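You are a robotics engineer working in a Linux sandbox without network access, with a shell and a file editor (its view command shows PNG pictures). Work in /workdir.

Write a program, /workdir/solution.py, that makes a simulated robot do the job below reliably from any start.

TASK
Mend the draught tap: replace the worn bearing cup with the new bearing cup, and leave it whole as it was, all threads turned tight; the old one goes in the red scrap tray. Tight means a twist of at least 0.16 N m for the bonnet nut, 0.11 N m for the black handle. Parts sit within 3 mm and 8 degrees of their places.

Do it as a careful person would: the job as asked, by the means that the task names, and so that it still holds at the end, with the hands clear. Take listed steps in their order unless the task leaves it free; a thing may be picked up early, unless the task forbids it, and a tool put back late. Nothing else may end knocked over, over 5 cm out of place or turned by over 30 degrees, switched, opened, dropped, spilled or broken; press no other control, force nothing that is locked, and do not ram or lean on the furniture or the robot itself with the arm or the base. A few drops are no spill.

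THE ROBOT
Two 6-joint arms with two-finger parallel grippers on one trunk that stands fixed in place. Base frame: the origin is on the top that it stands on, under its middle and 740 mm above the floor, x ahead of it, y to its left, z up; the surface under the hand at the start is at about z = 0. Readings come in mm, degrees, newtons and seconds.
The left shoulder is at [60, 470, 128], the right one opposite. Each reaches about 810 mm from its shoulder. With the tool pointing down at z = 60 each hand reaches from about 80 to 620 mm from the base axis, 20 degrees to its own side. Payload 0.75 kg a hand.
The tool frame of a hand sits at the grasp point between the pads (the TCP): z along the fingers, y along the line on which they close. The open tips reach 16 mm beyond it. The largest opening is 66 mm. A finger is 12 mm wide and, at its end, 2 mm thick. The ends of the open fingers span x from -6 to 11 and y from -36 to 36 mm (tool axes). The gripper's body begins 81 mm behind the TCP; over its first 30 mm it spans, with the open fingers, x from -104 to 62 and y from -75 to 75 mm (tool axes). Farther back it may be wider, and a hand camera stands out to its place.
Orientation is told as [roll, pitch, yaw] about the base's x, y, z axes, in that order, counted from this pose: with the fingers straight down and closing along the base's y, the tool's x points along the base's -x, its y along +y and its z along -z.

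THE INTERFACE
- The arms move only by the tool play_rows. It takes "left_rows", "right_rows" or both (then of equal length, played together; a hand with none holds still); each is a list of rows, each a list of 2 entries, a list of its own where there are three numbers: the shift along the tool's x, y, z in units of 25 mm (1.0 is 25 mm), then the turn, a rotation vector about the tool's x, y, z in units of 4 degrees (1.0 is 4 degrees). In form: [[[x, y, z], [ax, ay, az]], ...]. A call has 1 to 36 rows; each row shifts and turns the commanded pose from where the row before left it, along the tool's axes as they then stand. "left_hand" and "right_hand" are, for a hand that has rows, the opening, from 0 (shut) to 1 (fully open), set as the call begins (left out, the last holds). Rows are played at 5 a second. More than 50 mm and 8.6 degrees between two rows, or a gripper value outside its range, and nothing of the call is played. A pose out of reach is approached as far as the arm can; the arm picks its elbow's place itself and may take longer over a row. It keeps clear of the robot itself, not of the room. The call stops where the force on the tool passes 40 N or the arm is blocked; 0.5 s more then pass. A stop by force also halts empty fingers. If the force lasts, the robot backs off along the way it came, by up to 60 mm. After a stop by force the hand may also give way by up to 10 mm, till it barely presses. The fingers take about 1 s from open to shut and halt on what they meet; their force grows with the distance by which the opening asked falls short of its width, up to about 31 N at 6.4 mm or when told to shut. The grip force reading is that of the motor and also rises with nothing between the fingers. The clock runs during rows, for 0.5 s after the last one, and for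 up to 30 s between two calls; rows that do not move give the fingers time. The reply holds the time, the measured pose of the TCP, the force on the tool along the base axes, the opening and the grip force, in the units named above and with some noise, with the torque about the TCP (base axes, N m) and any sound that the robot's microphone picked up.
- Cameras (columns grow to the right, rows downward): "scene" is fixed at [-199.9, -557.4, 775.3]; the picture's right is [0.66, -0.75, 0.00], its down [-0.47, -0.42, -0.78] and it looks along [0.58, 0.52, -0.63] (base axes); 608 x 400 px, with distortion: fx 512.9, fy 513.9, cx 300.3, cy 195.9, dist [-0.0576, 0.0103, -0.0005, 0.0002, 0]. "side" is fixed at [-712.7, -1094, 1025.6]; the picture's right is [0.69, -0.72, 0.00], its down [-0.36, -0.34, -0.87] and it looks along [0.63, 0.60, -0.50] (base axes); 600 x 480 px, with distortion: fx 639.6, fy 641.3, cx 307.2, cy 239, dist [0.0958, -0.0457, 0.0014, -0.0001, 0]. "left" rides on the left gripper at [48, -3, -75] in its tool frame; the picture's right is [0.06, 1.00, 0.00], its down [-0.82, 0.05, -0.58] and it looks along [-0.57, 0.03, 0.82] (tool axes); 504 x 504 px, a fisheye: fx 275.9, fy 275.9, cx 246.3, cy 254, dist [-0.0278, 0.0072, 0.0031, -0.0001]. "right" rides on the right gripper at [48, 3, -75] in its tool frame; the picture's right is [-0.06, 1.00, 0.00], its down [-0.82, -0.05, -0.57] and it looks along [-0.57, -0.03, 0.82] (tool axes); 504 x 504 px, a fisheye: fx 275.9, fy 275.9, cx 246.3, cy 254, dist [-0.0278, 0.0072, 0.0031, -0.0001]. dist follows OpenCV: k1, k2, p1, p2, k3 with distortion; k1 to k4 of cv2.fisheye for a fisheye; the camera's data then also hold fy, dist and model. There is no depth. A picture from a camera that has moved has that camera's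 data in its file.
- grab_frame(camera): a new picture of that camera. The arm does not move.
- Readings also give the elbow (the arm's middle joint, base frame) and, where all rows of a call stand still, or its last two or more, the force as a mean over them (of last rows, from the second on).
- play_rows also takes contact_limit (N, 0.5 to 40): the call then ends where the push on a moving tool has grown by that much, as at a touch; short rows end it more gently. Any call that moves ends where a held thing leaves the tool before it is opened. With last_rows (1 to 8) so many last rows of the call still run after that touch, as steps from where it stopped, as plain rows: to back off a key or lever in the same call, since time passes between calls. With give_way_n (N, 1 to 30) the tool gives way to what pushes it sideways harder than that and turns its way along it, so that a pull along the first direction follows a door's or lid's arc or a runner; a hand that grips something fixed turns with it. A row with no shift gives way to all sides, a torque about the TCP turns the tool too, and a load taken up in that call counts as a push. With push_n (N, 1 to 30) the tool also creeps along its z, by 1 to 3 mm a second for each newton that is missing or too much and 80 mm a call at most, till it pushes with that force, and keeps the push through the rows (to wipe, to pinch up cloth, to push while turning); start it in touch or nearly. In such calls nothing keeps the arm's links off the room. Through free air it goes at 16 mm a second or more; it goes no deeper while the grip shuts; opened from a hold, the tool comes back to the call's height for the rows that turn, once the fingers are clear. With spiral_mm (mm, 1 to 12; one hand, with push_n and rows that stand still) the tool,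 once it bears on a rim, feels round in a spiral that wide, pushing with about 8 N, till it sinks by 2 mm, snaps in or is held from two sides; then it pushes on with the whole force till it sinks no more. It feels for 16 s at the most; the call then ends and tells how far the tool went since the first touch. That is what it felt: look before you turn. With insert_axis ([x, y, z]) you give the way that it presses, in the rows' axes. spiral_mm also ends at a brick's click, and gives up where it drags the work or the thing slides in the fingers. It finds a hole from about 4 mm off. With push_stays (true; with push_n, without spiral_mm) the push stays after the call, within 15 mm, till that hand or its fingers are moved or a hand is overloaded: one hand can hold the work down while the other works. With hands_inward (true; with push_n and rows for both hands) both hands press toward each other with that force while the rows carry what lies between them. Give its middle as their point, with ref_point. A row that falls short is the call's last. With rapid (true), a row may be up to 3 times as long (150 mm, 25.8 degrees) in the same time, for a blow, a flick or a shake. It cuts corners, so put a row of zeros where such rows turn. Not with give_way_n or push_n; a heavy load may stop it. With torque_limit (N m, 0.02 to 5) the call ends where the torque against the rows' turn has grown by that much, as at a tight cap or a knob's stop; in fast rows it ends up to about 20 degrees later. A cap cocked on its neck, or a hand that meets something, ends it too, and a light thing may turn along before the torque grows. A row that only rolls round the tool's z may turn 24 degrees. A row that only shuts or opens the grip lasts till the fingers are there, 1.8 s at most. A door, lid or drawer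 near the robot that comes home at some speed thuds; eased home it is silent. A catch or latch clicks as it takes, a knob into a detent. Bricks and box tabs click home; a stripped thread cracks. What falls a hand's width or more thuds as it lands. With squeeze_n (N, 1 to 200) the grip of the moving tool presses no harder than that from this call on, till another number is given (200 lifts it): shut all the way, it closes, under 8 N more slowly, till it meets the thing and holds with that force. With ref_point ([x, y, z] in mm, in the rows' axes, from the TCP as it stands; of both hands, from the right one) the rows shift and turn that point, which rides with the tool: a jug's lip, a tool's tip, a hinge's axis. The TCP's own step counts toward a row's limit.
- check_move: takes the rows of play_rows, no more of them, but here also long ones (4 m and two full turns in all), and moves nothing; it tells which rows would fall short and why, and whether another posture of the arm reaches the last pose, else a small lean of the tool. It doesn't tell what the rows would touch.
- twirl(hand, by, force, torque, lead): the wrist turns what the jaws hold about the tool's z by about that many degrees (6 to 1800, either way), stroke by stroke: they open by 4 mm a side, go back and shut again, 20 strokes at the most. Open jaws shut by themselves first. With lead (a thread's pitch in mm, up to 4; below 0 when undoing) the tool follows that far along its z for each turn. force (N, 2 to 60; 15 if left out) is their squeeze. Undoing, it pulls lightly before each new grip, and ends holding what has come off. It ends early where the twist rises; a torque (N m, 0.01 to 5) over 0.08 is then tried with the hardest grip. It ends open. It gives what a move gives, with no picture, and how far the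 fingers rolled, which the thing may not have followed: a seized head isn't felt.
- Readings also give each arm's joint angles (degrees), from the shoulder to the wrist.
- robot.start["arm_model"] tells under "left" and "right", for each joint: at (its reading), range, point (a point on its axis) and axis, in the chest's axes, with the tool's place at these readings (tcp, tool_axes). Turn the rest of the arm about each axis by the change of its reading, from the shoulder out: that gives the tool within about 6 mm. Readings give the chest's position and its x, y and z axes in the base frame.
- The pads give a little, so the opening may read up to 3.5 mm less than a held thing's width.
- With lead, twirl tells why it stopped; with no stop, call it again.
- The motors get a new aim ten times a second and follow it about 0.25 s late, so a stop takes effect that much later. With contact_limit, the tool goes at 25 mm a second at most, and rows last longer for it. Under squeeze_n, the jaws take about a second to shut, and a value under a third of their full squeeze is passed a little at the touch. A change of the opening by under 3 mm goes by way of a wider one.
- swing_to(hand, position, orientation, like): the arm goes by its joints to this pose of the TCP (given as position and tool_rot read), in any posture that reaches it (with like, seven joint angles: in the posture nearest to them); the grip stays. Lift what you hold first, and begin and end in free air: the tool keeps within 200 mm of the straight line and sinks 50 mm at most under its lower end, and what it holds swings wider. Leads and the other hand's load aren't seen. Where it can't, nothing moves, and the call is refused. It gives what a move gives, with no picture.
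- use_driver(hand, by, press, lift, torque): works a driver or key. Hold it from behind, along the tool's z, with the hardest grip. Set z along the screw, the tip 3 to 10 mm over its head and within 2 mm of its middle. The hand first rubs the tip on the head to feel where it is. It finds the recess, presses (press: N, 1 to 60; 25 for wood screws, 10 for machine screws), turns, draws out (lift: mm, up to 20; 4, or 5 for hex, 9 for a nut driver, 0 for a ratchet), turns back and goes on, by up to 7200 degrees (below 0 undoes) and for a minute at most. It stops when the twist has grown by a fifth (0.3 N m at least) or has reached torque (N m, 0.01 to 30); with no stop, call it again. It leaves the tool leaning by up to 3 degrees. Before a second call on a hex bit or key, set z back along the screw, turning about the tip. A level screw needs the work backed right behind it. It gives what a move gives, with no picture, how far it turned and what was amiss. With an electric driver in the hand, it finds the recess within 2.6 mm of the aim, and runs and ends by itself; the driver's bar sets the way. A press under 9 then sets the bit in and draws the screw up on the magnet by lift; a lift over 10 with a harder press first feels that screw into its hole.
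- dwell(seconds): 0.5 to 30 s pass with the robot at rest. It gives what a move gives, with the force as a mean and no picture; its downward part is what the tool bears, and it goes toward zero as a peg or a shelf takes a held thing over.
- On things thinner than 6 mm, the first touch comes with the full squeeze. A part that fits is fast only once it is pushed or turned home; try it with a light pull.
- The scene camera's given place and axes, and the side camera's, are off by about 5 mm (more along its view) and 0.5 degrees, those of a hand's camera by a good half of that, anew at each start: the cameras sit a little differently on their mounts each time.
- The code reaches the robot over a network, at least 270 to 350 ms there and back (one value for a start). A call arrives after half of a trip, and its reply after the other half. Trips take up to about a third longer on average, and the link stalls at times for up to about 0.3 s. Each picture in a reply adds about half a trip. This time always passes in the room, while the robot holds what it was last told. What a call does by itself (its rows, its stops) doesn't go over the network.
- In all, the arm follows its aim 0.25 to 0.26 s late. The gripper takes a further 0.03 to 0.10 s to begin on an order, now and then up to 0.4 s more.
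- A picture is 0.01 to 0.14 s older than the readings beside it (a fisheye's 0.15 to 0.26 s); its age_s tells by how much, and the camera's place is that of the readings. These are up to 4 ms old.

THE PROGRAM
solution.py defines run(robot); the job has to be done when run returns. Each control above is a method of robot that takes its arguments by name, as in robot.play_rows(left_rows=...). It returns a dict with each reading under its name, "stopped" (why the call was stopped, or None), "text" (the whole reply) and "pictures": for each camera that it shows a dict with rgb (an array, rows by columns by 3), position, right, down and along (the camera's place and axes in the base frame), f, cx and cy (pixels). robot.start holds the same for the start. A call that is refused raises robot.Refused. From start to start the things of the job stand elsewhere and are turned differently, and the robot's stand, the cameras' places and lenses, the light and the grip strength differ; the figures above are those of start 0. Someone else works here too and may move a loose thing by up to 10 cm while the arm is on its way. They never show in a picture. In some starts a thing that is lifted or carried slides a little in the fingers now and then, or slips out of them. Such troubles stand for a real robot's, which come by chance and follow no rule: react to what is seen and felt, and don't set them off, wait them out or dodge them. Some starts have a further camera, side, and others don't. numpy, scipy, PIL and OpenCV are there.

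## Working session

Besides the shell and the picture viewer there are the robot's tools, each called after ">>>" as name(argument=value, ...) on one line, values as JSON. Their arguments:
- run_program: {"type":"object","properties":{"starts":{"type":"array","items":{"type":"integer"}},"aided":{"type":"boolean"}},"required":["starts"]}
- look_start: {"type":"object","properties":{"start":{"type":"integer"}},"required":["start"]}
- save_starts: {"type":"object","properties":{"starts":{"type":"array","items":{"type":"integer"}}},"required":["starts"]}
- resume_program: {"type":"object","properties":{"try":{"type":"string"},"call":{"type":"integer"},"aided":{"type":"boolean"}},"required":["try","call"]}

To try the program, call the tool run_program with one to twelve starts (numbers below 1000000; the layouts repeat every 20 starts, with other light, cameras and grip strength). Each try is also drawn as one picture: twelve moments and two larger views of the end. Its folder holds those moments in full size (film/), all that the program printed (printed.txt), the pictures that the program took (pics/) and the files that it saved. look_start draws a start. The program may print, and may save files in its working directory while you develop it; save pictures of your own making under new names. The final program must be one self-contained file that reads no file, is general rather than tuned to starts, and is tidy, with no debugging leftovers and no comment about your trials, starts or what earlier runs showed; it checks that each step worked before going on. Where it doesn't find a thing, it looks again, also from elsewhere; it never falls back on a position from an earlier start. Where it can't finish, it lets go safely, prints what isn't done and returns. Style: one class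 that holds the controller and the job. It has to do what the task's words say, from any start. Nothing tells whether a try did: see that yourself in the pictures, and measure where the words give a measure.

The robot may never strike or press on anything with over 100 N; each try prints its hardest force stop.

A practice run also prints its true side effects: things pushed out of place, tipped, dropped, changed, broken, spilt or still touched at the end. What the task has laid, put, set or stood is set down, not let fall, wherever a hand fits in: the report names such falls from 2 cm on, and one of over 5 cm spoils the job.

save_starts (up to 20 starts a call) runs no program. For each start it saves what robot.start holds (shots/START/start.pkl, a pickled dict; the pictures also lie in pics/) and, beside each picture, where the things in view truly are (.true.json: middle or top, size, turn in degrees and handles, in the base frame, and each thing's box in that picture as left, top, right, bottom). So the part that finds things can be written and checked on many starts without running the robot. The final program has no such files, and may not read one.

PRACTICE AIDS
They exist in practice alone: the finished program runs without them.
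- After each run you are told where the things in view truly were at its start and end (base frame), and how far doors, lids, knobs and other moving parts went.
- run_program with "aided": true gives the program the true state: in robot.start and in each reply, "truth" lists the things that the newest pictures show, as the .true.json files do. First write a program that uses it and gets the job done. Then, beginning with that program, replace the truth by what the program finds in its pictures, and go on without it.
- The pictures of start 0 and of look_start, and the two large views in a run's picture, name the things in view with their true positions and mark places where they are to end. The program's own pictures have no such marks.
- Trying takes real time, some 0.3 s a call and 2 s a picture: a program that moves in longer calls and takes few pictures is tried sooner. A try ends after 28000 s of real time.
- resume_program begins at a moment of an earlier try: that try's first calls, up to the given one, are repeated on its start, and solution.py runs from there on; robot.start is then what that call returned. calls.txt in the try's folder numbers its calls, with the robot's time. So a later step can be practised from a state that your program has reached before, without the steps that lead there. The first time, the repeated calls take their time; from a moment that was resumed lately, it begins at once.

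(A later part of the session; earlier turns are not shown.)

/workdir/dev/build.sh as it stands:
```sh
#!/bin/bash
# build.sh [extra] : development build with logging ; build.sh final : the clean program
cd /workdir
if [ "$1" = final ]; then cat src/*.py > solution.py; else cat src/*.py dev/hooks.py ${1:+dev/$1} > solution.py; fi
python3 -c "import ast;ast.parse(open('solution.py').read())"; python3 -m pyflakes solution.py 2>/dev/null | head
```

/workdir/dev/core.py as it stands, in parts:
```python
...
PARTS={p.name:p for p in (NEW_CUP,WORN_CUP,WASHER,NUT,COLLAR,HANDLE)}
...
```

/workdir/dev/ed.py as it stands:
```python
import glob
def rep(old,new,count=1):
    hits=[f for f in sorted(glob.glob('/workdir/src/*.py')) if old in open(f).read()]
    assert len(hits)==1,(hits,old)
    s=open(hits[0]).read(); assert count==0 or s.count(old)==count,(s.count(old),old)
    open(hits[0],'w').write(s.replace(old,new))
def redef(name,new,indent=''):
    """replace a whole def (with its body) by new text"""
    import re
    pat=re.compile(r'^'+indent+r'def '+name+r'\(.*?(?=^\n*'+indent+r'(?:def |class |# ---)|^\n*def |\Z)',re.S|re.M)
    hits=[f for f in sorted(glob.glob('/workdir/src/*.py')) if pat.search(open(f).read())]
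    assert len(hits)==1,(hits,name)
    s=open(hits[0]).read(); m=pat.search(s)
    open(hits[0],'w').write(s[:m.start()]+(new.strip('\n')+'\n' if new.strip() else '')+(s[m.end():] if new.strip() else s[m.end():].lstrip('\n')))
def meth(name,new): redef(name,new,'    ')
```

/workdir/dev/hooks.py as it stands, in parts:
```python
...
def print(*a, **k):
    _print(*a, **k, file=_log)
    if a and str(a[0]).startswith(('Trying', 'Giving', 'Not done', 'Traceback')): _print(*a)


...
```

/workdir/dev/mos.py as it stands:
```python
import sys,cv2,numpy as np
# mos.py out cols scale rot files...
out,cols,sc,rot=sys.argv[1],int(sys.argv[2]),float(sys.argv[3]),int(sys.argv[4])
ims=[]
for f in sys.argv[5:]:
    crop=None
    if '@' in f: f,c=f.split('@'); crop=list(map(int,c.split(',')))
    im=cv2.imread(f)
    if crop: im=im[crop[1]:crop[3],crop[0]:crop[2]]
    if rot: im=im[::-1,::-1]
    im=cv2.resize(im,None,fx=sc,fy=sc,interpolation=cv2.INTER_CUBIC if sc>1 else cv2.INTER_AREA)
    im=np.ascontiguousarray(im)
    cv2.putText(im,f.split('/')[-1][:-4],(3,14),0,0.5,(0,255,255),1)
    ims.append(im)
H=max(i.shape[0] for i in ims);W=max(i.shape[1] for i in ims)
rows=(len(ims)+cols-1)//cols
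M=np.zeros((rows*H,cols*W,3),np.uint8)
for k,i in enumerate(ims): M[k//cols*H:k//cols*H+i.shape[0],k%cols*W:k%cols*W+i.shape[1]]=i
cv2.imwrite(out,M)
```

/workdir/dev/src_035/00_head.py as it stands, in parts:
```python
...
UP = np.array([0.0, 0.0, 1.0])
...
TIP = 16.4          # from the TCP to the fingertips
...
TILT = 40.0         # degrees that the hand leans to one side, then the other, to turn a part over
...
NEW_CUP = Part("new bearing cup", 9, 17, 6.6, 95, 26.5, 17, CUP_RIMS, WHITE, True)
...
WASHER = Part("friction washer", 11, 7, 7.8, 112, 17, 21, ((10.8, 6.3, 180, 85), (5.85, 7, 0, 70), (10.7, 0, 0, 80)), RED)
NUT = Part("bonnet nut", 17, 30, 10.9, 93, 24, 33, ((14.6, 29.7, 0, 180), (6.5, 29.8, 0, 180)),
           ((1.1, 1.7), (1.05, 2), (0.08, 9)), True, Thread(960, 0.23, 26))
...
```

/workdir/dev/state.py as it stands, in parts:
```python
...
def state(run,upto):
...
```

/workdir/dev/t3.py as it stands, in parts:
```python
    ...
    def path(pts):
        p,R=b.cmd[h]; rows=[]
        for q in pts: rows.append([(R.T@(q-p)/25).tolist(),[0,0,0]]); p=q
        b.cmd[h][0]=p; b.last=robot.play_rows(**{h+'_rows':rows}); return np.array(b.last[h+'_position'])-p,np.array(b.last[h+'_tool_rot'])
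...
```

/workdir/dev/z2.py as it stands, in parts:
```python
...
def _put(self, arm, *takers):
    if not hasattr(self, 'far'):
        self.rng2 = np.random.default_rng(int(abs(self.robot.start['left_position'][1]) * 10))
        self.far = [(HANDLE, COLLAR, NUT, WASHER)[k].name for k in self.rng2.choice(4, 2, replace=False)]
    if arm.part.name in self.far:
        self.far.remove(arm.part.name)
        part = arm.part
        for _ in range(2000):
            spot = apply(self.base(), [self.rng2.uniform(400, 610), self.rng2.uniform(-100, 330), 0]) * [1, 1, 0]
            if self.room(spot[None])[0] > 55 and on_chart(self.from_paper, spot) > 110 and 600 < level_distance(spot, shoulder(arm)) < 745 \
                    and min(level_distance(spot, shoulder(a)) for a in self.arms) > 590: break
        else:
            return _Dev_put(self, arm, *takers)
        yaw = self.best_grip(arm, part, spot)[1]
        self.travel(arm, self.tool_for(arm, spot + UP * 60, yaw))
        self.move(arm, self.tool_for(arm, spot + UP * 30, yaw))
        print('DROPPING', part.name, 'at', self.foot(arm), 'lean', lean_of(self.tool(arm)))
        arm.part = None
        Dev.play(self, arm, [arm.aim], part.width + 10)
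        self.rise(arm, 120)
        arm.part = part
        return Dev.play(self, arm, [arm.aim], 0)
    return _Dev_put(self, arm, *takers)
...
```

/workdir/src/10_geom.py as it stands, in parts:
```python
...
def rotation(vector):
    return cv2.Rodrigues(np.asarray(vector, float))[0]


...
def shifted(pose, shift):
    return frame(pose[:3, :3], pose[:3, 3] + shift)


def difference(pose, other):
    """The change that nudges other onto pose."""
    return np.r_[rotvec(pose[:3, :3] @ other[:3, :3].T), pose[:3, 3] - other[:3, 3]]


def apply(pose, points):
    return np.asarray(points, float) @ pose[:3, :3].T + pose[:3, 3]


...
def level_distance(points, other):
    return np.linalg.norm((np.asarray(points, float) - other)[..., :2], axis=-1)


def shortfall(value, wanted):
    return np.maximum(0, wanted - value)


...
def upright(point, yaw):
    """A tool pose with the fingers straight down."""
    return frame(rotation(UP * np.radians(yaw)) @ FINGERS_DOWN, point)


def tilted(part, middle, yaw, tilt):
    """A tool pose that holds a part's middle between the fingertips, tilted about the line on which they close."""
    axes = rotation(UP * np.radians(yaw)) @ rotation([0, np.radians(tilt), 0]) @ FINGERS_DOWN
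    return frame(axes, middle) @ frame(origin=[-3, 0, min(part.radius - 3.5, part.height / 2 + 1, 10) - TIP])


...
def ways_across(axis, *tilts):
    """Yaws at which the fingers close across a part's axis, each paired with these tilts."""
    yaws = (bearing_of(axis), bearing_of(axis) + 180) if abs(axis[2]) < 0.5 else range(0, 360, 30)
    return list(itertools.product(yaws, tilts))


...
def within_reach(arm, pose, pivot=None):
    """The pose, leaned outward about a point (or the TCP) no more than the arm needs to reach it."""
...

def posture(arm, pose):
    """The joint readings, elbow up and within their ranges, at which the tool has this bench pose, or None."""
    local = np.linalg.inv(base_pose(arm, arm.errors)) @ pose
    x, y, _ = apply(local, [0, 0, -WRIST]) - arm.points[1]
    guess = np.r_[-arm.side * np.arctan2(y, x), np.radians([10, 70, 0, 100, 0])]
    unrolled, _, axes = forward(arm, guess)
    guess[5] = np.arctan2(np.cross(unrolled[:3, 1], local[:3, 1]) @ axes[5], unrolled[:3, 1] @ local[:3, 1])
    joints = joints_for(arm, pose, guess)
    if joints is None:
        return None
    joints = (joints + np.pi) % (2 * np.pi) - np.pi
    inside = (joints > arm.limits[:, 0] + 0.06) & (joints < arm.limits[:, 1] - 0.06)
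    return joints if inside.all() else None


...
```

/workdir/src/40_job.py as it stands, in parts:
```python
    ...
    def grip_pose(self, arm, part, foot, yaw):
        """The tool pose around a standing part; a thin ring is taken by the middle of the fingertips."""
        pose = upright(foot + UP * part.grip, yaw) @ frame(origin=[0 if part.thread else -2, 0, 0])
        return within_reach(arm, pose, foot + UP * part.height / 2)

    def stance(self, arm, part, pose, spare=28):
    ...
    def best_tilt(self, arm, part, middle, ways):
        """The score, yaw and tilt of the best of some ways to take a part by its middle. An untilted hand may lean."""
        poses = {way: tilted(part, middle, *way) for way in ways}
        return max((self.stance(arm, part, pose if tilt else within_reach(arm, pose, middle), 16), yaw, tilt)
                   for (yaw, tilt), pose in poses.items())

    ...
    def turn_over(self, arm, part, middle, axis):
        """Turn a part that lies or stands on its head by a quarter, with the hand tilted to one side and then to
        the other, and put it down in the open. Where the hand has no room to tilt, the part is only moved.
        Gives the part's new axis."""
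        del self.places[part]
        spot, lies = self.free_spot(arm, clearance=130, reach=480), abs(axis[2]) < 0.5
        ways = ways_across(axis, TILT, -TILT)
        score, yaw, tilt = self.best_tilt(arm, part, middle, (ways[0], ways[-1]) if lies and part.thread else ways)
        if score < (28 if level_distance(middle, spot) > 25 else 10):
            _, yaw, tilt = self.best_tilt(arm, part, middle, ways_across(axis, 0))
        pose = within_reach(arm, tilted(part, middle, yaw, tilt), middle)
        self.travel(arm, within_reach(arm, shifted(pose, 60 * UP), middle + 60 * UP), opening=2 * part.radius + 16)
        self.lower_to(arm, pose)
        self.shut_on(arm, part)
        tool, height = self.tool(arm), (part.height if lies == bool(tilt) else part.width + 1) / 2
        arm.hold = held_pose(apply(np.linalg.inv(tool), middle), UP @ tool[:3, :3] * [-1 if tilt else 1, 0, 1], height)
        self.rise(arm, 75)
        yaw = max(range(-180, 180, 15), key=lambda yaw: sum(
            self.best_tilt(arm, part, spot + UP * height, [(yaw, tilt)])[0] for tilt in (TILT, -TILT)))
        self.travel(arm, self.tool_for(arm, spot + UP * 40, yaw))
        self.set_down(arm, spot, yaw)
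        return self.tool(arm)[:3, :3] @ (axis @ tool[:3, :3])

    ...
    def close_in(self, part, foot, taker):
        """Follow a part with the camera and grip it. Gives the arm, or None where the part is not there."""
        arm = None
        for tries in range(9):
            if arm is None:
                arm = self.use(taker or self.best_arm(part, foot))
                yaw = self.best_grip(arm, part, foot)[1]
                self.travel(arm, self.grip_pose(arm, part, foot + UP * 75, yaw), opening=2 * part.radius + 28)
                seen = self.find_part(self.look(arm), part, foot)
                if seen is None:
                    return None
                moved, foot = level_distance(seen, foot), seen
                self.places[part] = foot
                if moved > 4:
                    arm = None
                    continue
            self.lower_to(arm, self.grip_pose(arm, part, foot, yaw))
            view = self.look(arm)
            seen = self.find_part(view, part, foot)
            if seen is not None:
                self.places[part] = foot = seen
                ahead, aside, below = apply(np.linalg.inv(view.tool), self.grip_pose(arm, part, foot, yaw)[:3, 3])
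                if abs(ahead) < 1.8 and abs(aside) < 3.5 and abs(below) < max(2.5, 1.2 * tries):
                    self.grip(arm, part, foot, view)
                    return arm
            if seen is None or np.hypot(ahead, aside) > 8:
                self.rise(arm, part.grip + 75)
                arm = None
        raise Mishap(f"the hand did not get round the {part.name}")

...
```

```bash
cd /workdir; for d in runs/039*; do echo == $d; grep -h 'DROPPING\|lies\|turn_over\|Trying' $d/log.txt | sed 's/  */ /g; s/\[ /[/g' | cut -c1-190 | head -14; done
```

```text
== runs/039_start140
DROPPING brass collar at [256.3 49.2 27.2] lean 14.907823569257058
Trying again: the brass collar left the fingers.
 lies brass collar near [293. 28. 0.] -> (array([293., 28., 6.]), array([0., 0., 1.])) true (array([291., 29., 6.]), 180, 153.0)
DROPPING bonnet nut at [208.9 -0.3 36. ] lean 12.694549538367728
Trying again: the bonnet nut left the fingers.
 lies bonnet nut near [286.4 -67.6 0. ] -> (array([284. , -62.8, 17. ]), array([-0.7, 0.7, 0. ])) true (array([0., 0., 109.]), 0, -90.0)
 turn_over [166 t=387] left bonnet nut [284. -62.8 17. ] [-0.7 0.7 0. ]
 lies bonnet nut near [-258.5 118.2 0. ] -> (array([-257.5, 117.2, 15. ]), array([0., 0., 1.])) true (array([0., 0., 109.]), 0, -90.0)
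== runs/039_start141
DROPPING black handle at [331. 141.2 32.5] lean 7.833322466151147
Trying again: the black handle left the fingers.
 lies black handle near [347.1 146.2 0. ] -> None true (array([330., 141., 38.]), 0, -19.0)
 lies black handle near [333.2 115.5 0. ] -> None true (array([330., 141., 38.]), 0, -19.0)
 lies black handle near [329.5 140.7 0. ] -> (array([331.5, 140.7, 37.5]), array([0., 0., 1.])) true (array([330., 141., 38.]), 0, -19.0)
DROPPING friction washer at [315.3 121.6 37.1] lean 6.484356341080901
Trying again: the friction washer left the fingers.
 lies friction washer near [314. 120. 0.] -> (array([314. , 119. , 3.5]), array([0., 0., 1.])) true (array([313., 120., 4.]), 0, -31.0)
Trying again: the new bearing cup left the fingers.
 lies new bearing cup near [-72. -109. 0.] -> (array([-71. , -110. , 8.5]), array([0., 0., 1.])) true (array([-71., -109., 9.]), 0, -133.0)
== runs/039_start143
DROPPING black handle at [246.4 64.9 31.6] lean 36.61156342091342
Trying again: the black handle left the fingers.
 lies black handle near [191. 21. 0.] -> (array([207.1, 30.1, 11.2]), array([-0.7, -0.7, 0. ])) true (array([206., 30., 12.]), 88, -48.0)
 turn_over [80 t=208] right black handle [207.1 30.1 11.2] [-0.7 -0.7 0. ]
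 lies black handle near [-161.8 -124.8 0. ] -> (array([-159.8, -125.8, 11.2]), array([-1., 0., 0.])) true (array([-159., -125., 12.]), 89, -90.0)
 turn_over [109 t=278] right black handle [-159.8 -125.8 11.2] [-1. 0. 0.]
 lies black handle near [-159. -109.3 0. ] -> (array([-164. , -119.3, 37.5]), array([0., 0., 1.])) true (array([-161., -122., 38.]), 0, 79.0)
DROPPING friction washer at [255.4 66.1 32.3] lean 43.44898920379787
Trying again: the friction washer left the fingers.
 lies friction washer near [280.7 90.7 0. ] -> (array([280.7, 90.7, 3.5]), array([0., 0., 1.])) true (array([279., 90., 4.]), 180, 44.0)
Trying again: the hand did not get round the friction washer.
 lies friction washer near [280.7 90.7 0. ] -> (array([280.7, 90.7, 3.5]), array([0., 0., 1.])) true (array([279., 90., 4.]), 180, 44.0)
Trying again: the hand did not get round the friction washer.
 lies friction washer near [279. 91. 0.] -> (array([281. , 90. , 3.5]), array([0., 0., 1.])) true (array([279., 90., 4.]), 180, 44.0)
== runs/039_start145
== runs/039_start147
DROPPING black handle at [252. 99.5 35.9] lean 9.475480999846218
Trying again: the black handle left the fingers.
 lies black handle near [250.5 100.8 0. ] -> (array([251.5, 99.8, 37.5]), array([0., 0., 1.])) true (array([251., 102., 38.]), 0, -32.0)
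DROPPING brass collar at [225.4 45.8 32.6] lean 10.384299562039097
Trying again: the brass collar left the fingers.
 lies brass collar near [245. 33. 0.] -> (array([245., 33., 6.]), array([0., 0., 1.])) true (array([245., 34., 6.]), 0, -32.0)
== runs/039_start149
DROPPING black handle at [351.8 76.6 32.6] lean 38.54551314073824
Trying again: the black handle left the fingers.
 lies black handle near [309.8 45.2 0. ] -> (array([314. , 43.6, 11.2]), array([-0.7, -0.7, 0. ])) true (array([313., 46., 12.]), 88, -49.0)
 lies black handle near [312.4 45.1 0. ] -> (array([313.8, 46.4, 11.2]), array([-0.7, -0.7, 0. ])) true (array([313., 46., 12.]), 88, -49.0)
 turn_over [97 t=239] right black handle [313.8 46.4 11.2] [-0.7 -0.7 0. ]
 lies black handle near [-184. -169. 0.] -> (array([-185.9, -156.3, 11.2]), array([0.9, -0.5, 0. ])) true (array([-183., -151., 12.]), 88, 59.0)
 turn_over [129 t=318] right black handle [-185.9 -156.3 11.2] [0.9 -0.5 0. ]
 lies black handle near [-176.8 -142.2 0. ] -> (array([-186.8, -152.2, 37.5]), array([0., 0., 1.])) true (array([-187., -152., 38.]), 0, 28.0)
DROPPING bonnet nut at [309.7 106.3 35.6] lean 40.01928684119814
Trying again: the bonnet nut left the fingers.
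 lies bonnet nut near [326.3 124.2 0. ] -> (array([328.3, 123.2, 15. ]), array([0., 0., 1.])) true (array([325., 124., 16.]), 0, -33.0)
== runs/039_start151
DROPPING brass collar at [232. 124.6 33.6] lean 7.238389910189108
Trying again: the brass collar left the fingers.
 lies brass collar near [245.3 97.3 0. ] -> (array([245.3, 97.3, 6. ]), array([0., 0., 1.])) true (array([244., 98., 6.]), 0, -32.0)
DROPPING bonnet nut at [256.6 171.5 35.3] lean 6.405129683486895
Trying again: the bonnet nut left the fingers.
 lies bonnet nut near [294. 114. 0.] -> (array([300., 112., 15.]), array([-0., -0., -1.])) true (array([297., 112., 16.]), 180, 58.0)
 turn_over [190 t=448] left bonnet nut [300. 112. 15.] [-0. -0. -1.]
 lies bonnet nut near [-289.3 182. 0. ] -> (array([-286.1, 180.4, 17. ]), array([0.9, 0.5, 0. ])) true (array([-286., 179., 17.]), 90, -60.0)
 turn_over [220 t=522] left bonnet nut [-286.1 180.4 17. ] [0.9 0.5 0. ]
 lies bonnet nut near [-283.1 182.7 0. ] -> (array([-282.1, 176.7, 15. ]), array([0., 0., 1.])) true (array([-281., 175., 16.]), 0, 144.0)
== runs/039_start153
DROPPING brass collar at [252.3 131. 34.2] lean 12.158764895346328
Trying again: the brass collar left the fingers.
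 lies brass collar near [246.4 133.2 0. ] -> (array([246.4, 133.2, 6. ]), array([0., 0., 1.])) true (array([246., 134., 6.]), 0, -28.0)
DROPPING bonnet nut at [232.7 127.8 31.8] lean 7.563558304881874
Trying again: the bonnet nut left the fingers.
 lies bonnet nut near [247.4 108.2 0. ] -> (array([251.8, 110.8, 17. ]), array([0.7, -0.7, 0. ])) true (array([252., 111., 17.]), 90, 47.0)
 turn_over [156 t=358] left bonnet nut [251.8 110.8 17. ] [0.7 -0.7 0. ]
 lies bonnet nut near [-226.5 186.4 0. ] -> (array([-223.6, 187.7, 17. ]), array([0.7, 0.7, 0. ])) true (array([-223., 187., 17.]), 90, 135.0)
 turn_over [187 t=442] left bonnet nut [-223.6 187.7 17. ] [0.7 0.7 0. ]
 lies bonnet nut near [-222. 190.3 0. ] -> (array([-224. , 189.3, 15. ]), array([0., 0., 1.])) true (array([-223., 188., 16.]), 0, 111.0)
```

```bash
cd /workdir/runs/039_start143; sed -n '/DROPPING friction/,$p' log.txt | sed 's/  */ /g; s/\[ /[/g' | cut -c1-190 | head -60
```

```text
DROPPING friction washer at [255.4 66.1 32.3] lean 43.44898920379787
Trying again: the friction washer left the fingers.
recover [246 t=596] friction washer
strip [248 t=599] friction washer
 pick_up [248 t=599] friction washer
 look_over [248 t=599] right friction washer [254.9 71.1 98.4]
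 sightings friction washer 1 [281. 92. 0.] true (array([279., 90., 4.]), 180)
 stand_up [250 t=602] friction washer [281. 92. 0.]
study [251 t=611] left
(44, 1.3) (49, 3.2) (53, 1.3) (48, 0.2) (43, 0.3) (41, 0.2) examine [263 t=630] left friction washer [281. 92. 0.]
 sightings friction washer 1 [280.7 90.7 0. ] true (array([279., 90., 4.]), 180)
 lies friction washer near [280.7 90.7 0. ] -> (array([280.7, 90.7, 3.5]), array([0., 0., 1.])) true (array([279., 90., 4.]), 180, 44.0)
 close_in [265 t=635] friction washer [280.7 90.7 0. ] None
 find friction washer near [280.7 90.7 0. ] -> [280.5 90.6 0.2] true [279. 90. 0.]
 lower n=11 [276.6 93.8 16.4] miss [0.4 1.1 -0.4 -1.9 -0.4 -5. ] droop [1.6 1.9 6.3] drag [-2.2 -1. -6.1] lean 30.0
 find friction washer near [280.5 90.6 0.2] -> [280.4 90.9 0.7] true [279. 90. 0.]
 lower n=10 [276.6 94. 16.9] miss [0.5 0.9 -0. -1.1 0.8 -4.6] droop [1.6 1.3 7.8] drag [-3.5 -1.1 -10.1] lean 29.5
 find friction washer near [280.4 90.9 0.7] -> [280.7 91. 0.7] true [279. 90. 0.]
 lower n=13 [276.8 94.2 16.9] miss [0.4 0.7 -0.1 -1.1 1.4 -4.5] droop [1.2 0.9 8.4] drag [-3. -1.1 -9.9] lean 30.0
 find friction washer near [280.7 91. 0.7] -> [280.4 91. 0.6] true [279. 90. 0.]
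 lower n=10 [276.5 94.1 16.8] miss [0.4 0.7 0.1 -0. 1.4 -4.6] droop [2. 1.7 9.1] drag [-1.9 0.7 -9.4] lean 29.5
 find friction washer near [280.4 91. 0.6] -> [280.4 91.1 0.6] true [279. 90. 0.]
 lower n=10 [276.6 94.1 16.8] miss [0.5 0.9 0.2 -0.5 1.1 -4.8] droop [1.5 2.2 7.9] drag [-0.2 1.2 -8.2] lean 29.5
 find friction washer near [280.4 91.1 0.6] -> [280.7 91. 0.7] true [279. 90. 0.]
 lower n=13 [276.7 94.1 16.8] miss [0.5 0.8 0.5 0. 1.2 -4.8] droop [1.4 2.6 10.7] drag [0.9 3.2 -9.4] lean 30.0
 find friction washer near [280.7 91. 0.7] -> [280.7 91. 0.7] true [279. 90. 0.]
 lower n=13 [276.8 94.1 16.9] miss [0.5 0.6 0.1 -0.5 1. -4.8] droop [0.9 1.9 9.7] drag [1.2 4.8 -8.2] lean 30.0
 find friction washer near [280.7 91. 0.7] -> [280.5 90.9 0.7] true [279. 90. 0.]
 lower n=12 [276.6 94. 16.9] miss [0.7 1.2 0.4 -1. 0.4 -4.8] droop [-0.7 0.7 9. ] drag [2.9 3.2 -7.6] lean 30.0
 find friction washer near [280.5 90.9 0.7] -> [280.8 91.1 0.6] true [279. 90. 0.]
 lower n=10 [276.8 94.2 16.8] miss [0.3 1.2 0.1 -1.1 0.7 -4.6] droop [0.3 1.5 7.5] drag [1.5 4.1 -7.3] lean 30.0
 find friction washer near [280.8 91.1 0.6] -> [280.4 90.9 0.6] true [279. 90. 0.]
Trying again: the hand did not get round the friction washer.
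recover [378 t=840] friction washer
strip [380 t=846] friction washer
 pick_up [380 t=846] friction washer
 look_over [380 t=846] left friction washer [280.4 90.9 0.6]
 sightings friction washer 1 [280.7 90.7 0. ] true (array([279., 90., 4.]), 180)
 stand_up [382 t=851] friction washer [280.7 90.7 0. ]
 examine [382 t=851] left friction washer [280.7 90.7 0. ]
 sightings friction washer 1 [280.7 90.7 0. ] true (array([279., 90., 4.]), 180)
 lies friction washer near [280.7 90.7 0. ] -> (array([280.7, 90.7, 3.5]), array([0., 0., 1.])) true (array([279., 90., 4.]), 180, 44.0)
 close_in [384 t=855] friction washer [280.7 90.7 0. ] None
 find friction washer near [280.7 90.7 0. ] -> [279.8 90.3 0.1] true [279. 90. 0.]
 lower n=11 [273.4 95.3 14.6] miss [0.8 1.1 -0.5 -2.6 -0.6 -4.4] droop [3.4 1.6 9.7] drag [-0.8 1.6 -7.7] lean 28.5
 find friction washer near [279.8 90.3 0.1] -> [280.1 90. -0. ] true [279. 90. 0.]
 lower n=12 [273.7 95.1 14.4] miss [0.6 0.9 -0.5 -1.9 0.2 -4.4] droop [1.3 0.3 8.6] drag [-2. 0.3 -7.9] lean 28.5
 find friction washer near [280.1 90. -0. ] -> [280. 90.1 0. ] true [279. 90. 0.]
 lower n=10 [273.5 95.2 14.4] miss [0.8 1. -0.4 -1.8 1.1 -4.2] droop [0.3 0.9 7.8] drag [-0.7 -1. -7.3] lean 28.5
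 find friction washer near [280. 90.1 0. ] -> [280.1 90.2 0. ] true [279. 90. 0.]
 lower n=10 [273.7 95.3 14.5] miss [0.9 1. -0.3 -1.7 1. -4.4] droop [1.2 1.1 7.9] drag [-1.5 -0.6 -6.9] lean 28.5
 find friction washer near [280.1 90.2 0. ] -> [280. 90.1 0.1] true [279. 90. 0.]
 lower n=10 [273.6 95.2 14.5] miss [0.9 0.6 -0.2 -0.9 1. -4.4] droop [1.2 0.1 8.7] drag [-2.9 -0.5 -7.4] lean 28.5
 find friction washer near [280. 90.1 0.1] -> [279.9 90.1 0.1] true [279. 90. 0.]
 lower n=11 [273.5 95.2 14.5] miss [0.6 0.7 0.1 -0.8 0.9 -4.4] droop [0.9 -1.1 8.9] drag [-4.3 0.2 -9. ] lean 28.5
 find friction washer near [279.9 90.1 0.1] -> [280. 90.1 0.1] true [279. 90. 0.]
 lower n=10 [273.6 95.2 14.5] miss [0.8 0.6 -0.2 -1. 1.2 -4. ] droop [0.6 -1.2 9.8] drag [-3.3 -0.5 -11.6] lean 28.5
 find friction washer near [280. 90.1 0.1] -> [279.8 90.2 0.1] true [279. 90. 0.]
 lower n=12 [273.4 95.3 14.5] miss [0.9 1.1 -0.4 -1.8 1.1 -4.3] droop [0.5 0.2 6.9] drag [-3. -2.1 -8.8] lean 28.5
 find friction washer near [279.8 90.2 0.1] -> [280.1 90.1 0. ] true [279. 90. 0.]
```

```bash
cd /workdir/dev; cat > e11.py <<'E'
from ed import *
rep('''        return within_reach(arm, pose, foot + UP * part.height / 2)
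''','''        return off_table(within_reach(arm, pose, foot + UP * part.height / 2), part)
''')
rep('''def posture(arm, pose):''','''def off_table(pose, part):
    """The pose, raised as far as keeps the fingertips beside the part from the table."""
    tips = apply(pose, list(itertools.product((-1, 9), (-part.radius - 8, part.radius + 8), [TIP])))
    return shifted(pose, UP * shortfall(tips[:, 2].min(), 0.5))


def posture(arm, pose):''')
rep('''        pose = within_reach(arm, tilted(part, middle, yaw, tilt), middle)
''','''        pose = off_table(within_reach(arm, tilted(part, middle, yaw, tilt), middle), part)
''')
rep('''                ahead, aside, below = apply(np.linalg.inv(view.tool), self.grip_pose(arm, part, foot, yaw)[:3, 3])
                if abs(ahead) < 1.8 and abs(aside) < 3.5 and abs(below) < max(2.5, 1.2 * tries):
''','''                miss = difference(self.grip_pose(arm, part, foot, yaw), view.tool)[3:] @ rotation(UP * np.radians(yaw))
                if (np.abs(miss) < np.array([1.8, 3.5, 2.5]) * np.clip(tries / 2, 1, 2.2)).all():
''')
rep('''np.hypot(ahead, aside) > 8''','''level_distance(miss, 0) > 8''')
E
PYTHONPATH=. python3 e11.py; cd ..; awk 'length>130' src/*.py; cat > dev/h3.py <<'E'
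import sys; sys.path.insert(0,'/workdir/dev')
from state import *
for part in PARTS.values():
    print(part.name, [round(off_table(p,part)[2,3]-p[2,3],1) for t in (0,40,-40) for h in (part.height/2,(part.width+1)/2) for p in [tilted(part,UP*h,0,t)]],
          round(off_table(upright(UP*part.grip,0),part)[2,3]-part.grip,2))
E
python3 dev/h3.py
```

```text
new bearing cup [np.float64(0.0), np.float64(0.0), np.float64(0.0), np.float64(0.0), np.float64(0.1), np.float64(0.0)] 0.0
worn bearing cup [np.float64(0.0), np.float64(0.0), np.float64(0.0), np.float64(0.0), np.float64(0.1), np.float64(0.0)] 0.0
friction washer [np.float64(1.5), np.float64(0.0), np.float64(3.0), np.float64(0.0), np.float64(4.3), np.float64(0.0)] 0.0
bonnet nut [np.float64(0.0), np.float64(0.0), np.float64(0.0), np.float64(0.0), np.float64(0.0), np.float64(0.0)] 0.0
brass collar [np.float64(1.0), np.float64(0.0), np.float64(2.1), np.float64(0.0), np.float64(3.3), np.float64(0.0)] 0.0
black handle [np.float64(0.0), np.float64(0.0), np.float64(0.0), np.float64(0.0), np.float64(0.0), np.float64(0.4)] 0.0
```

```bash
cd /workdir; sed -i 's/self.far = \[(HANDLE, COLLAR, NUT, WASHER)\[k\].name for k in self.rng2.choice(4, 2, replace=False)\]/self.far = [WASHER.name, COLLAR.name]/; s/600 < level_distance(spot, shoulder(arm)) < 745/600 < level_distance(spot, shoulder(arm)) < 755/; s/for a in self.arms) > 590/for a in self.arms) > 630/' dev/z2.py; grep -n 'self.far =\|630' dev/z2.py; dev/build.sh z2.py
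```

```text
7:        self.far = [WASHER.name, COLLAR.name]
14:                    and min(level_distance(spot, shoulder(a)) for a in self.arms) > 630: break
```

>>> run_program(starts=[143,142,147,149,154,157], aided=true)

```text
start 143: the program ran to its end; ended at 1142 s after 533 calls; force stops 0; side effects: none; picture: runs/040_start143/film.png
truly, at the start (base frame, mm): new bearing cup middle [310.0, -230.0, 9.0], turned -139.0 degrees; brass collar middle [345.0, -30.0, 130.0], turned -90.0 degrees; bonnet nut middle [345.0, -30.0, 109.0], turned -90.0 degrees; black handle middle [345.0, -30.0, 174.0], turned -90.0 degrees; tap scrap top [355.0, -320.0, 4.0], turned -90.0 degrees; peg board middle [345.0, 220.0, 16.0], turned -90.0 degrees; red scrap tray middle [355.0, -320.0, 14.0], turned -90.0 degrees; leaflet middle [519.0, -348.0, 133.0], turned -91.0 degrees
truly, at the end (base frame, mm): new bearing cup middle [345.0, -30.0, 104.0], turned -153.0 degrees; friction washer middle [344.0, -30.0, 116.0], turned 17.0 degrees; brass collar middle [345.0, -30.0, 130.0], turned -4.0 degrees; bonnet nut middle [345.0, -30.0, 109.0], turned -3.0 degrees; black handle middle [345.0, -30.0, 174.0], turned -33.0 degrees; worn bearing cup middle [357.0, -319.0, 13.0], turned -131.0 degrees; tap scrap top [355.0, -320.0, 4.0], turned -90.0 degrees; red scrap tray middle [355.0, -320.0, 14.0], turned -90.0 degrees; leaflet middle [519.0, -348.0, 133.0], turned -91.0 degrees; peg board middle [345.0, 220.0, 16.0], turned -90.0 degrees
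Trying again: the brass collar left the fingers.
Trying again: the friction washer left the fingers.

start 142: the program ran to its end; ended at 1220 s after 581 calls; force stops 0; side effects: none; picture: runs/040_start142/film.png
truly, at the start (base frame, mm): new bearing cup middle [393.0, -75.0, 9.0], turned 140.0 degrees; brass collar middle [345.0, 70.0, 130.0], turned -90.0 degrees; bonnet nut middle [345.0, 70.0, 109.0], turned -90.0 degrees; black handle middle [345.0, 70.0, 174.0], turned -90.0 degrees; tap scrap top [247.0, -130.0, 4.0], turned 34.0 degrees; red scrap tray middle [247.0, -130.0, 14.0], turned 34.0 degrees; peg board middle [345.0, 320.0, 16.0], turned -90.0 degrees; leaflet middle [605.0, -188.0, 133.0], turned -108.0 degrees
truly, at the end (base frame, mm): brass collar middle [345.0, 70.0, 130.0], turned -94.0 degrees; bonnet nut middle [345.0, 70.0, 109.0], turned -38.0 degrees; black handle middle [345.0, 70.0, 174.0], turned -86.0 degrees; worn bearing cup middle [249.0, -133.0, 13.0], turned -73.0 degrees; tap scrap top [247.0, -129.0, 4.0], turned 34.0 degrees; peg board middle [345.0, 320.0, 16.0], turned -90.0 degrees; red scrap tray middle [247.0, -129.0, 14.0], turned 34.0 degrees
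Trying again: the friction washer left the fingers.

start 147: the program ran to its end; ended at 1218 s after 549 calls; force stops 0; side effects: none; picture: runs/040_start147/film.png
truly, at the start (base frame, mm): new bearing cup middle [235.0, -132.0, 9.0], turned -117.0 degrees; brass collar middle [345.0, 70.0, 130.0], turned -90.0 degrees; bonnet nut middle [345.0, 70.0, 109.0], turned -90.0 degrees; black handle middle [345.0, 70.0, 174.0], turned -90.0 degrees; tap scrap top [335.0, -89.0, 4.0], turned 80.0 degrees; red scrap tray middle [335.0, -89.0, 14.0], turned 80.0 degrees; peg board middle [345.0, 320.0, 16.0], turned -90.0 degrees; leaflet middle [608.0, -234.0, 133.0], turned -80.0 degrees
truly, at the end (base frame, mm): new bearing cup middle [345.0, 70.0, 103.0], turned -139.0 degrees; brass collar middle [345.0, 70.0, 131.0], turned 87.0 degrees; bonnet nut middle [345.0, 70.0, 109.0], turned -41.0 degrees; black handle middle [345.0, 70.0, 174.0], turned -96.0 degrees; worn bearing cup middle [335.0, -92.0, 13.0], turned -58.0 degrees; tap scrap top [335.0, -88.0, 4.0], turned 80.0 degrees; peg board middle [345.0, 320.0, 16.0], turned -90.0 degrees; leaflet middle [608.0, -234.0, 133.0], turned -80.0 degrees
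Trying again: the brass collar left the fingers.
Trying again: the friction washer left the fingers.

start 149: the program ran to its end; ended at 1126 s after 542 calls; force stops 0; side effects: none; picture: runs/040_start149/film.png
truly, at the start (base frame, mm): new bearing cup middle [196.0, -228.0, 9.0], turned -1.0 degrees; brass collar middle [245.0, -30.0, 130.0], turned -90.0 degrees; bonnet nut middle [245.0, -30.0, 109.0], turned -90.0 degrees; black handle middle [245.0, -30.0, 174.0], turned -90.0 degrees; tap scrap top [255.0, -320.0, 4.0], turned -90.0 degrees; leaflet middle [507.0, -341.0, 133.0], turned -101.0 degrees; red scrap tray middle [255.0, -320.0, 14.0], turned -90.0 degrees; peg board middle [245.0, 220.0, 16.0], turned -90.0 degrees
truly, at the end (base frame, mm): new bearing cup middle [245.0, -30.0, 103.0], turned -7.0 degrees; friction washer middle [245.0, -30.0, 115.0], turned -31.0 degrees; brass collar middle [245.0, -30.0, 130.0], turned -91.0 degrees; bonnet nut middle [245.0, -30.0, 109.0], turned -12.0 degrees; black handle middle [245.0, -30.0, 174.0], turned -49.0 degrees; worn bearing cup middle [257.0, -319.0, 13.0], turned -132.0 degrees; tap scrap top [255.0, -320.0, 4.0], turned -90.0 degrees; red scrap tray middle [255.0, -320.0, 14.0], turned -90.0 degrees; leaflet middle [507.0, -341.0, 133.0], turned -101.0 degrees; peg board middle [245.0, 220.0, 16.0], turned -90.0 degrees
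Trying again: the brass collar left the fingers.
Trying again: the friction washer left the fingers.

start 154: the program ran to its end; ended at 971 s after 474 calls; force stops 0; side effects: none; picture: runs/040_start154/film.png
truly, at the start (base frame, mm): new bearing cup middle [348.0, 161.0, 9.0], turned 24.0 degrees; brass collar middle [345.0, 70.0, 130.0], turned -90.0 degrees; bonnet nut middle [345.0, 70.0, 109.0], turned -90.0 degrees; black handle middle [345.0, 70.0, 174.0], turned -90.0 degrees; tap scrap top [231.0, -100.0, 4.0], turned -123.0 degrees; red scrap tray middle [231.0, -100.0, 14.0], turned -123.0 degrees; peg board middle [345.0, 320.0, 16.0], turned -90.0 degrees; leaflet middle [595.0, -99.0, 133.0], turned -92.0 degrees
truly, at the end (base frame, mm): new bearing cup middle [345.0, 70.0, 103.0], turned 1.0 degrees; brass collar middle [345.0, 70.0, 130.0], turned -89.0 degrees; bonnet nut middle [345.0, 70.0, 109.0], turned -58.0 degrees; black handle middle [345.0, 70.0, 174.0], turned -101.0 degrees; worn bearing cup middle [229.0, -102.0, 13.0], turned -72.0 degrees; tap scrap top [231.0, -100.0, 4.0], turned -123.0 degrees; peg board middle [345.0, 320.0, 16.0], turned -90.0 degrees; red scrap tray middle [231.0, -100.0, 14.0], turned -123.0 degrees

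start 157: the program ran to its end; ended at 836 s after 388 calls; force stops 0; side effects: none; picture: runs/040_start157/film.png
truly, at the start (base frame, mm): new bearing cup middle [285.0, -84.0, 9.0], turned 88.0 degrees; brass collar middle [345.0, 70.0, 130.0], turned -90.0 degrees; bonnet nut middle [345.0, 70.0, 109.0], turned -90.0 degrees; black handle middle [345.0, 70.0, 174.0], turned -90.0 degrees; tap scrap top [407.0, -76.0, 4.0], turned 29.0 degrees; red scrap tray middle [407.0, -76.0, 14.0], turned 29.0 degrees; peg board middle [345.0, 320.0, 16.0], turned -90.0 degrees; leaflet middle [635.0, -124.0, 133.0], turned -99.0 degrees
truly, at the end (base frame, mm): ball lever middle [345.0, 70.0, 111.0], turned -89.0 degrees; new bearing cup middle [345.0, 70.0, 103.0], turned 60.0 degrees; friction washer middle [346.0, 70.0, 115.0], turned -87.0 degrees; brass collar middle [201.0, 108.0, 6.0], turned 32.0 degrees; bonnet nut middle [129.0, 8.0, 16.0], turned -102.0 degrees; black handle middle [240.0, 177.0, 38.0], turned -54.0 degrees; worn bearing cup middle [411.0, -79.0, 13.0], turned -57.0 degrees; tap scrap top [407.0, -76.0, 4.0], turned 29.0 degrees; peg board middle [345.0, 320.0, 16.0], turned -90.0 degrees; green espresso cup middle [315.0, -820.0, 45.0], turned 11.0 degrees
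Trying again: the bonnet nut left the fingers.
Trying again: a pose is out of the left arm's reach.
Trying again: a pose is out of the left arm's reach.
Trying again: a pose is out of the left arm's reach.
Trying again: a pose is out of the left arm's reach.
Trying again: a pose is out of the left arm's reach.
Trying again: a pose is out of the left arm's reach.
Traceback (most recent call last):
  File "solution.py", line 1840, in run
    try: s.mend()
         ~~~~~~^^
  File "solution.py", line 1657, in mend
    self.attempt(*self.steps[0])
    ~~~~~~~~~~~~^^^^^^^^^^^^^^^^
  File "solution.py", line 1648, in attempt
    raise Unfinished(trouble)
<run_path>.Unfinished: a pose is out of the left arm's reach

Giving up: a pose is out of the left arm's reach.
Not done: refit the bonnet nut, refit the brass collar, refit the black handle, straighten the black handle
```

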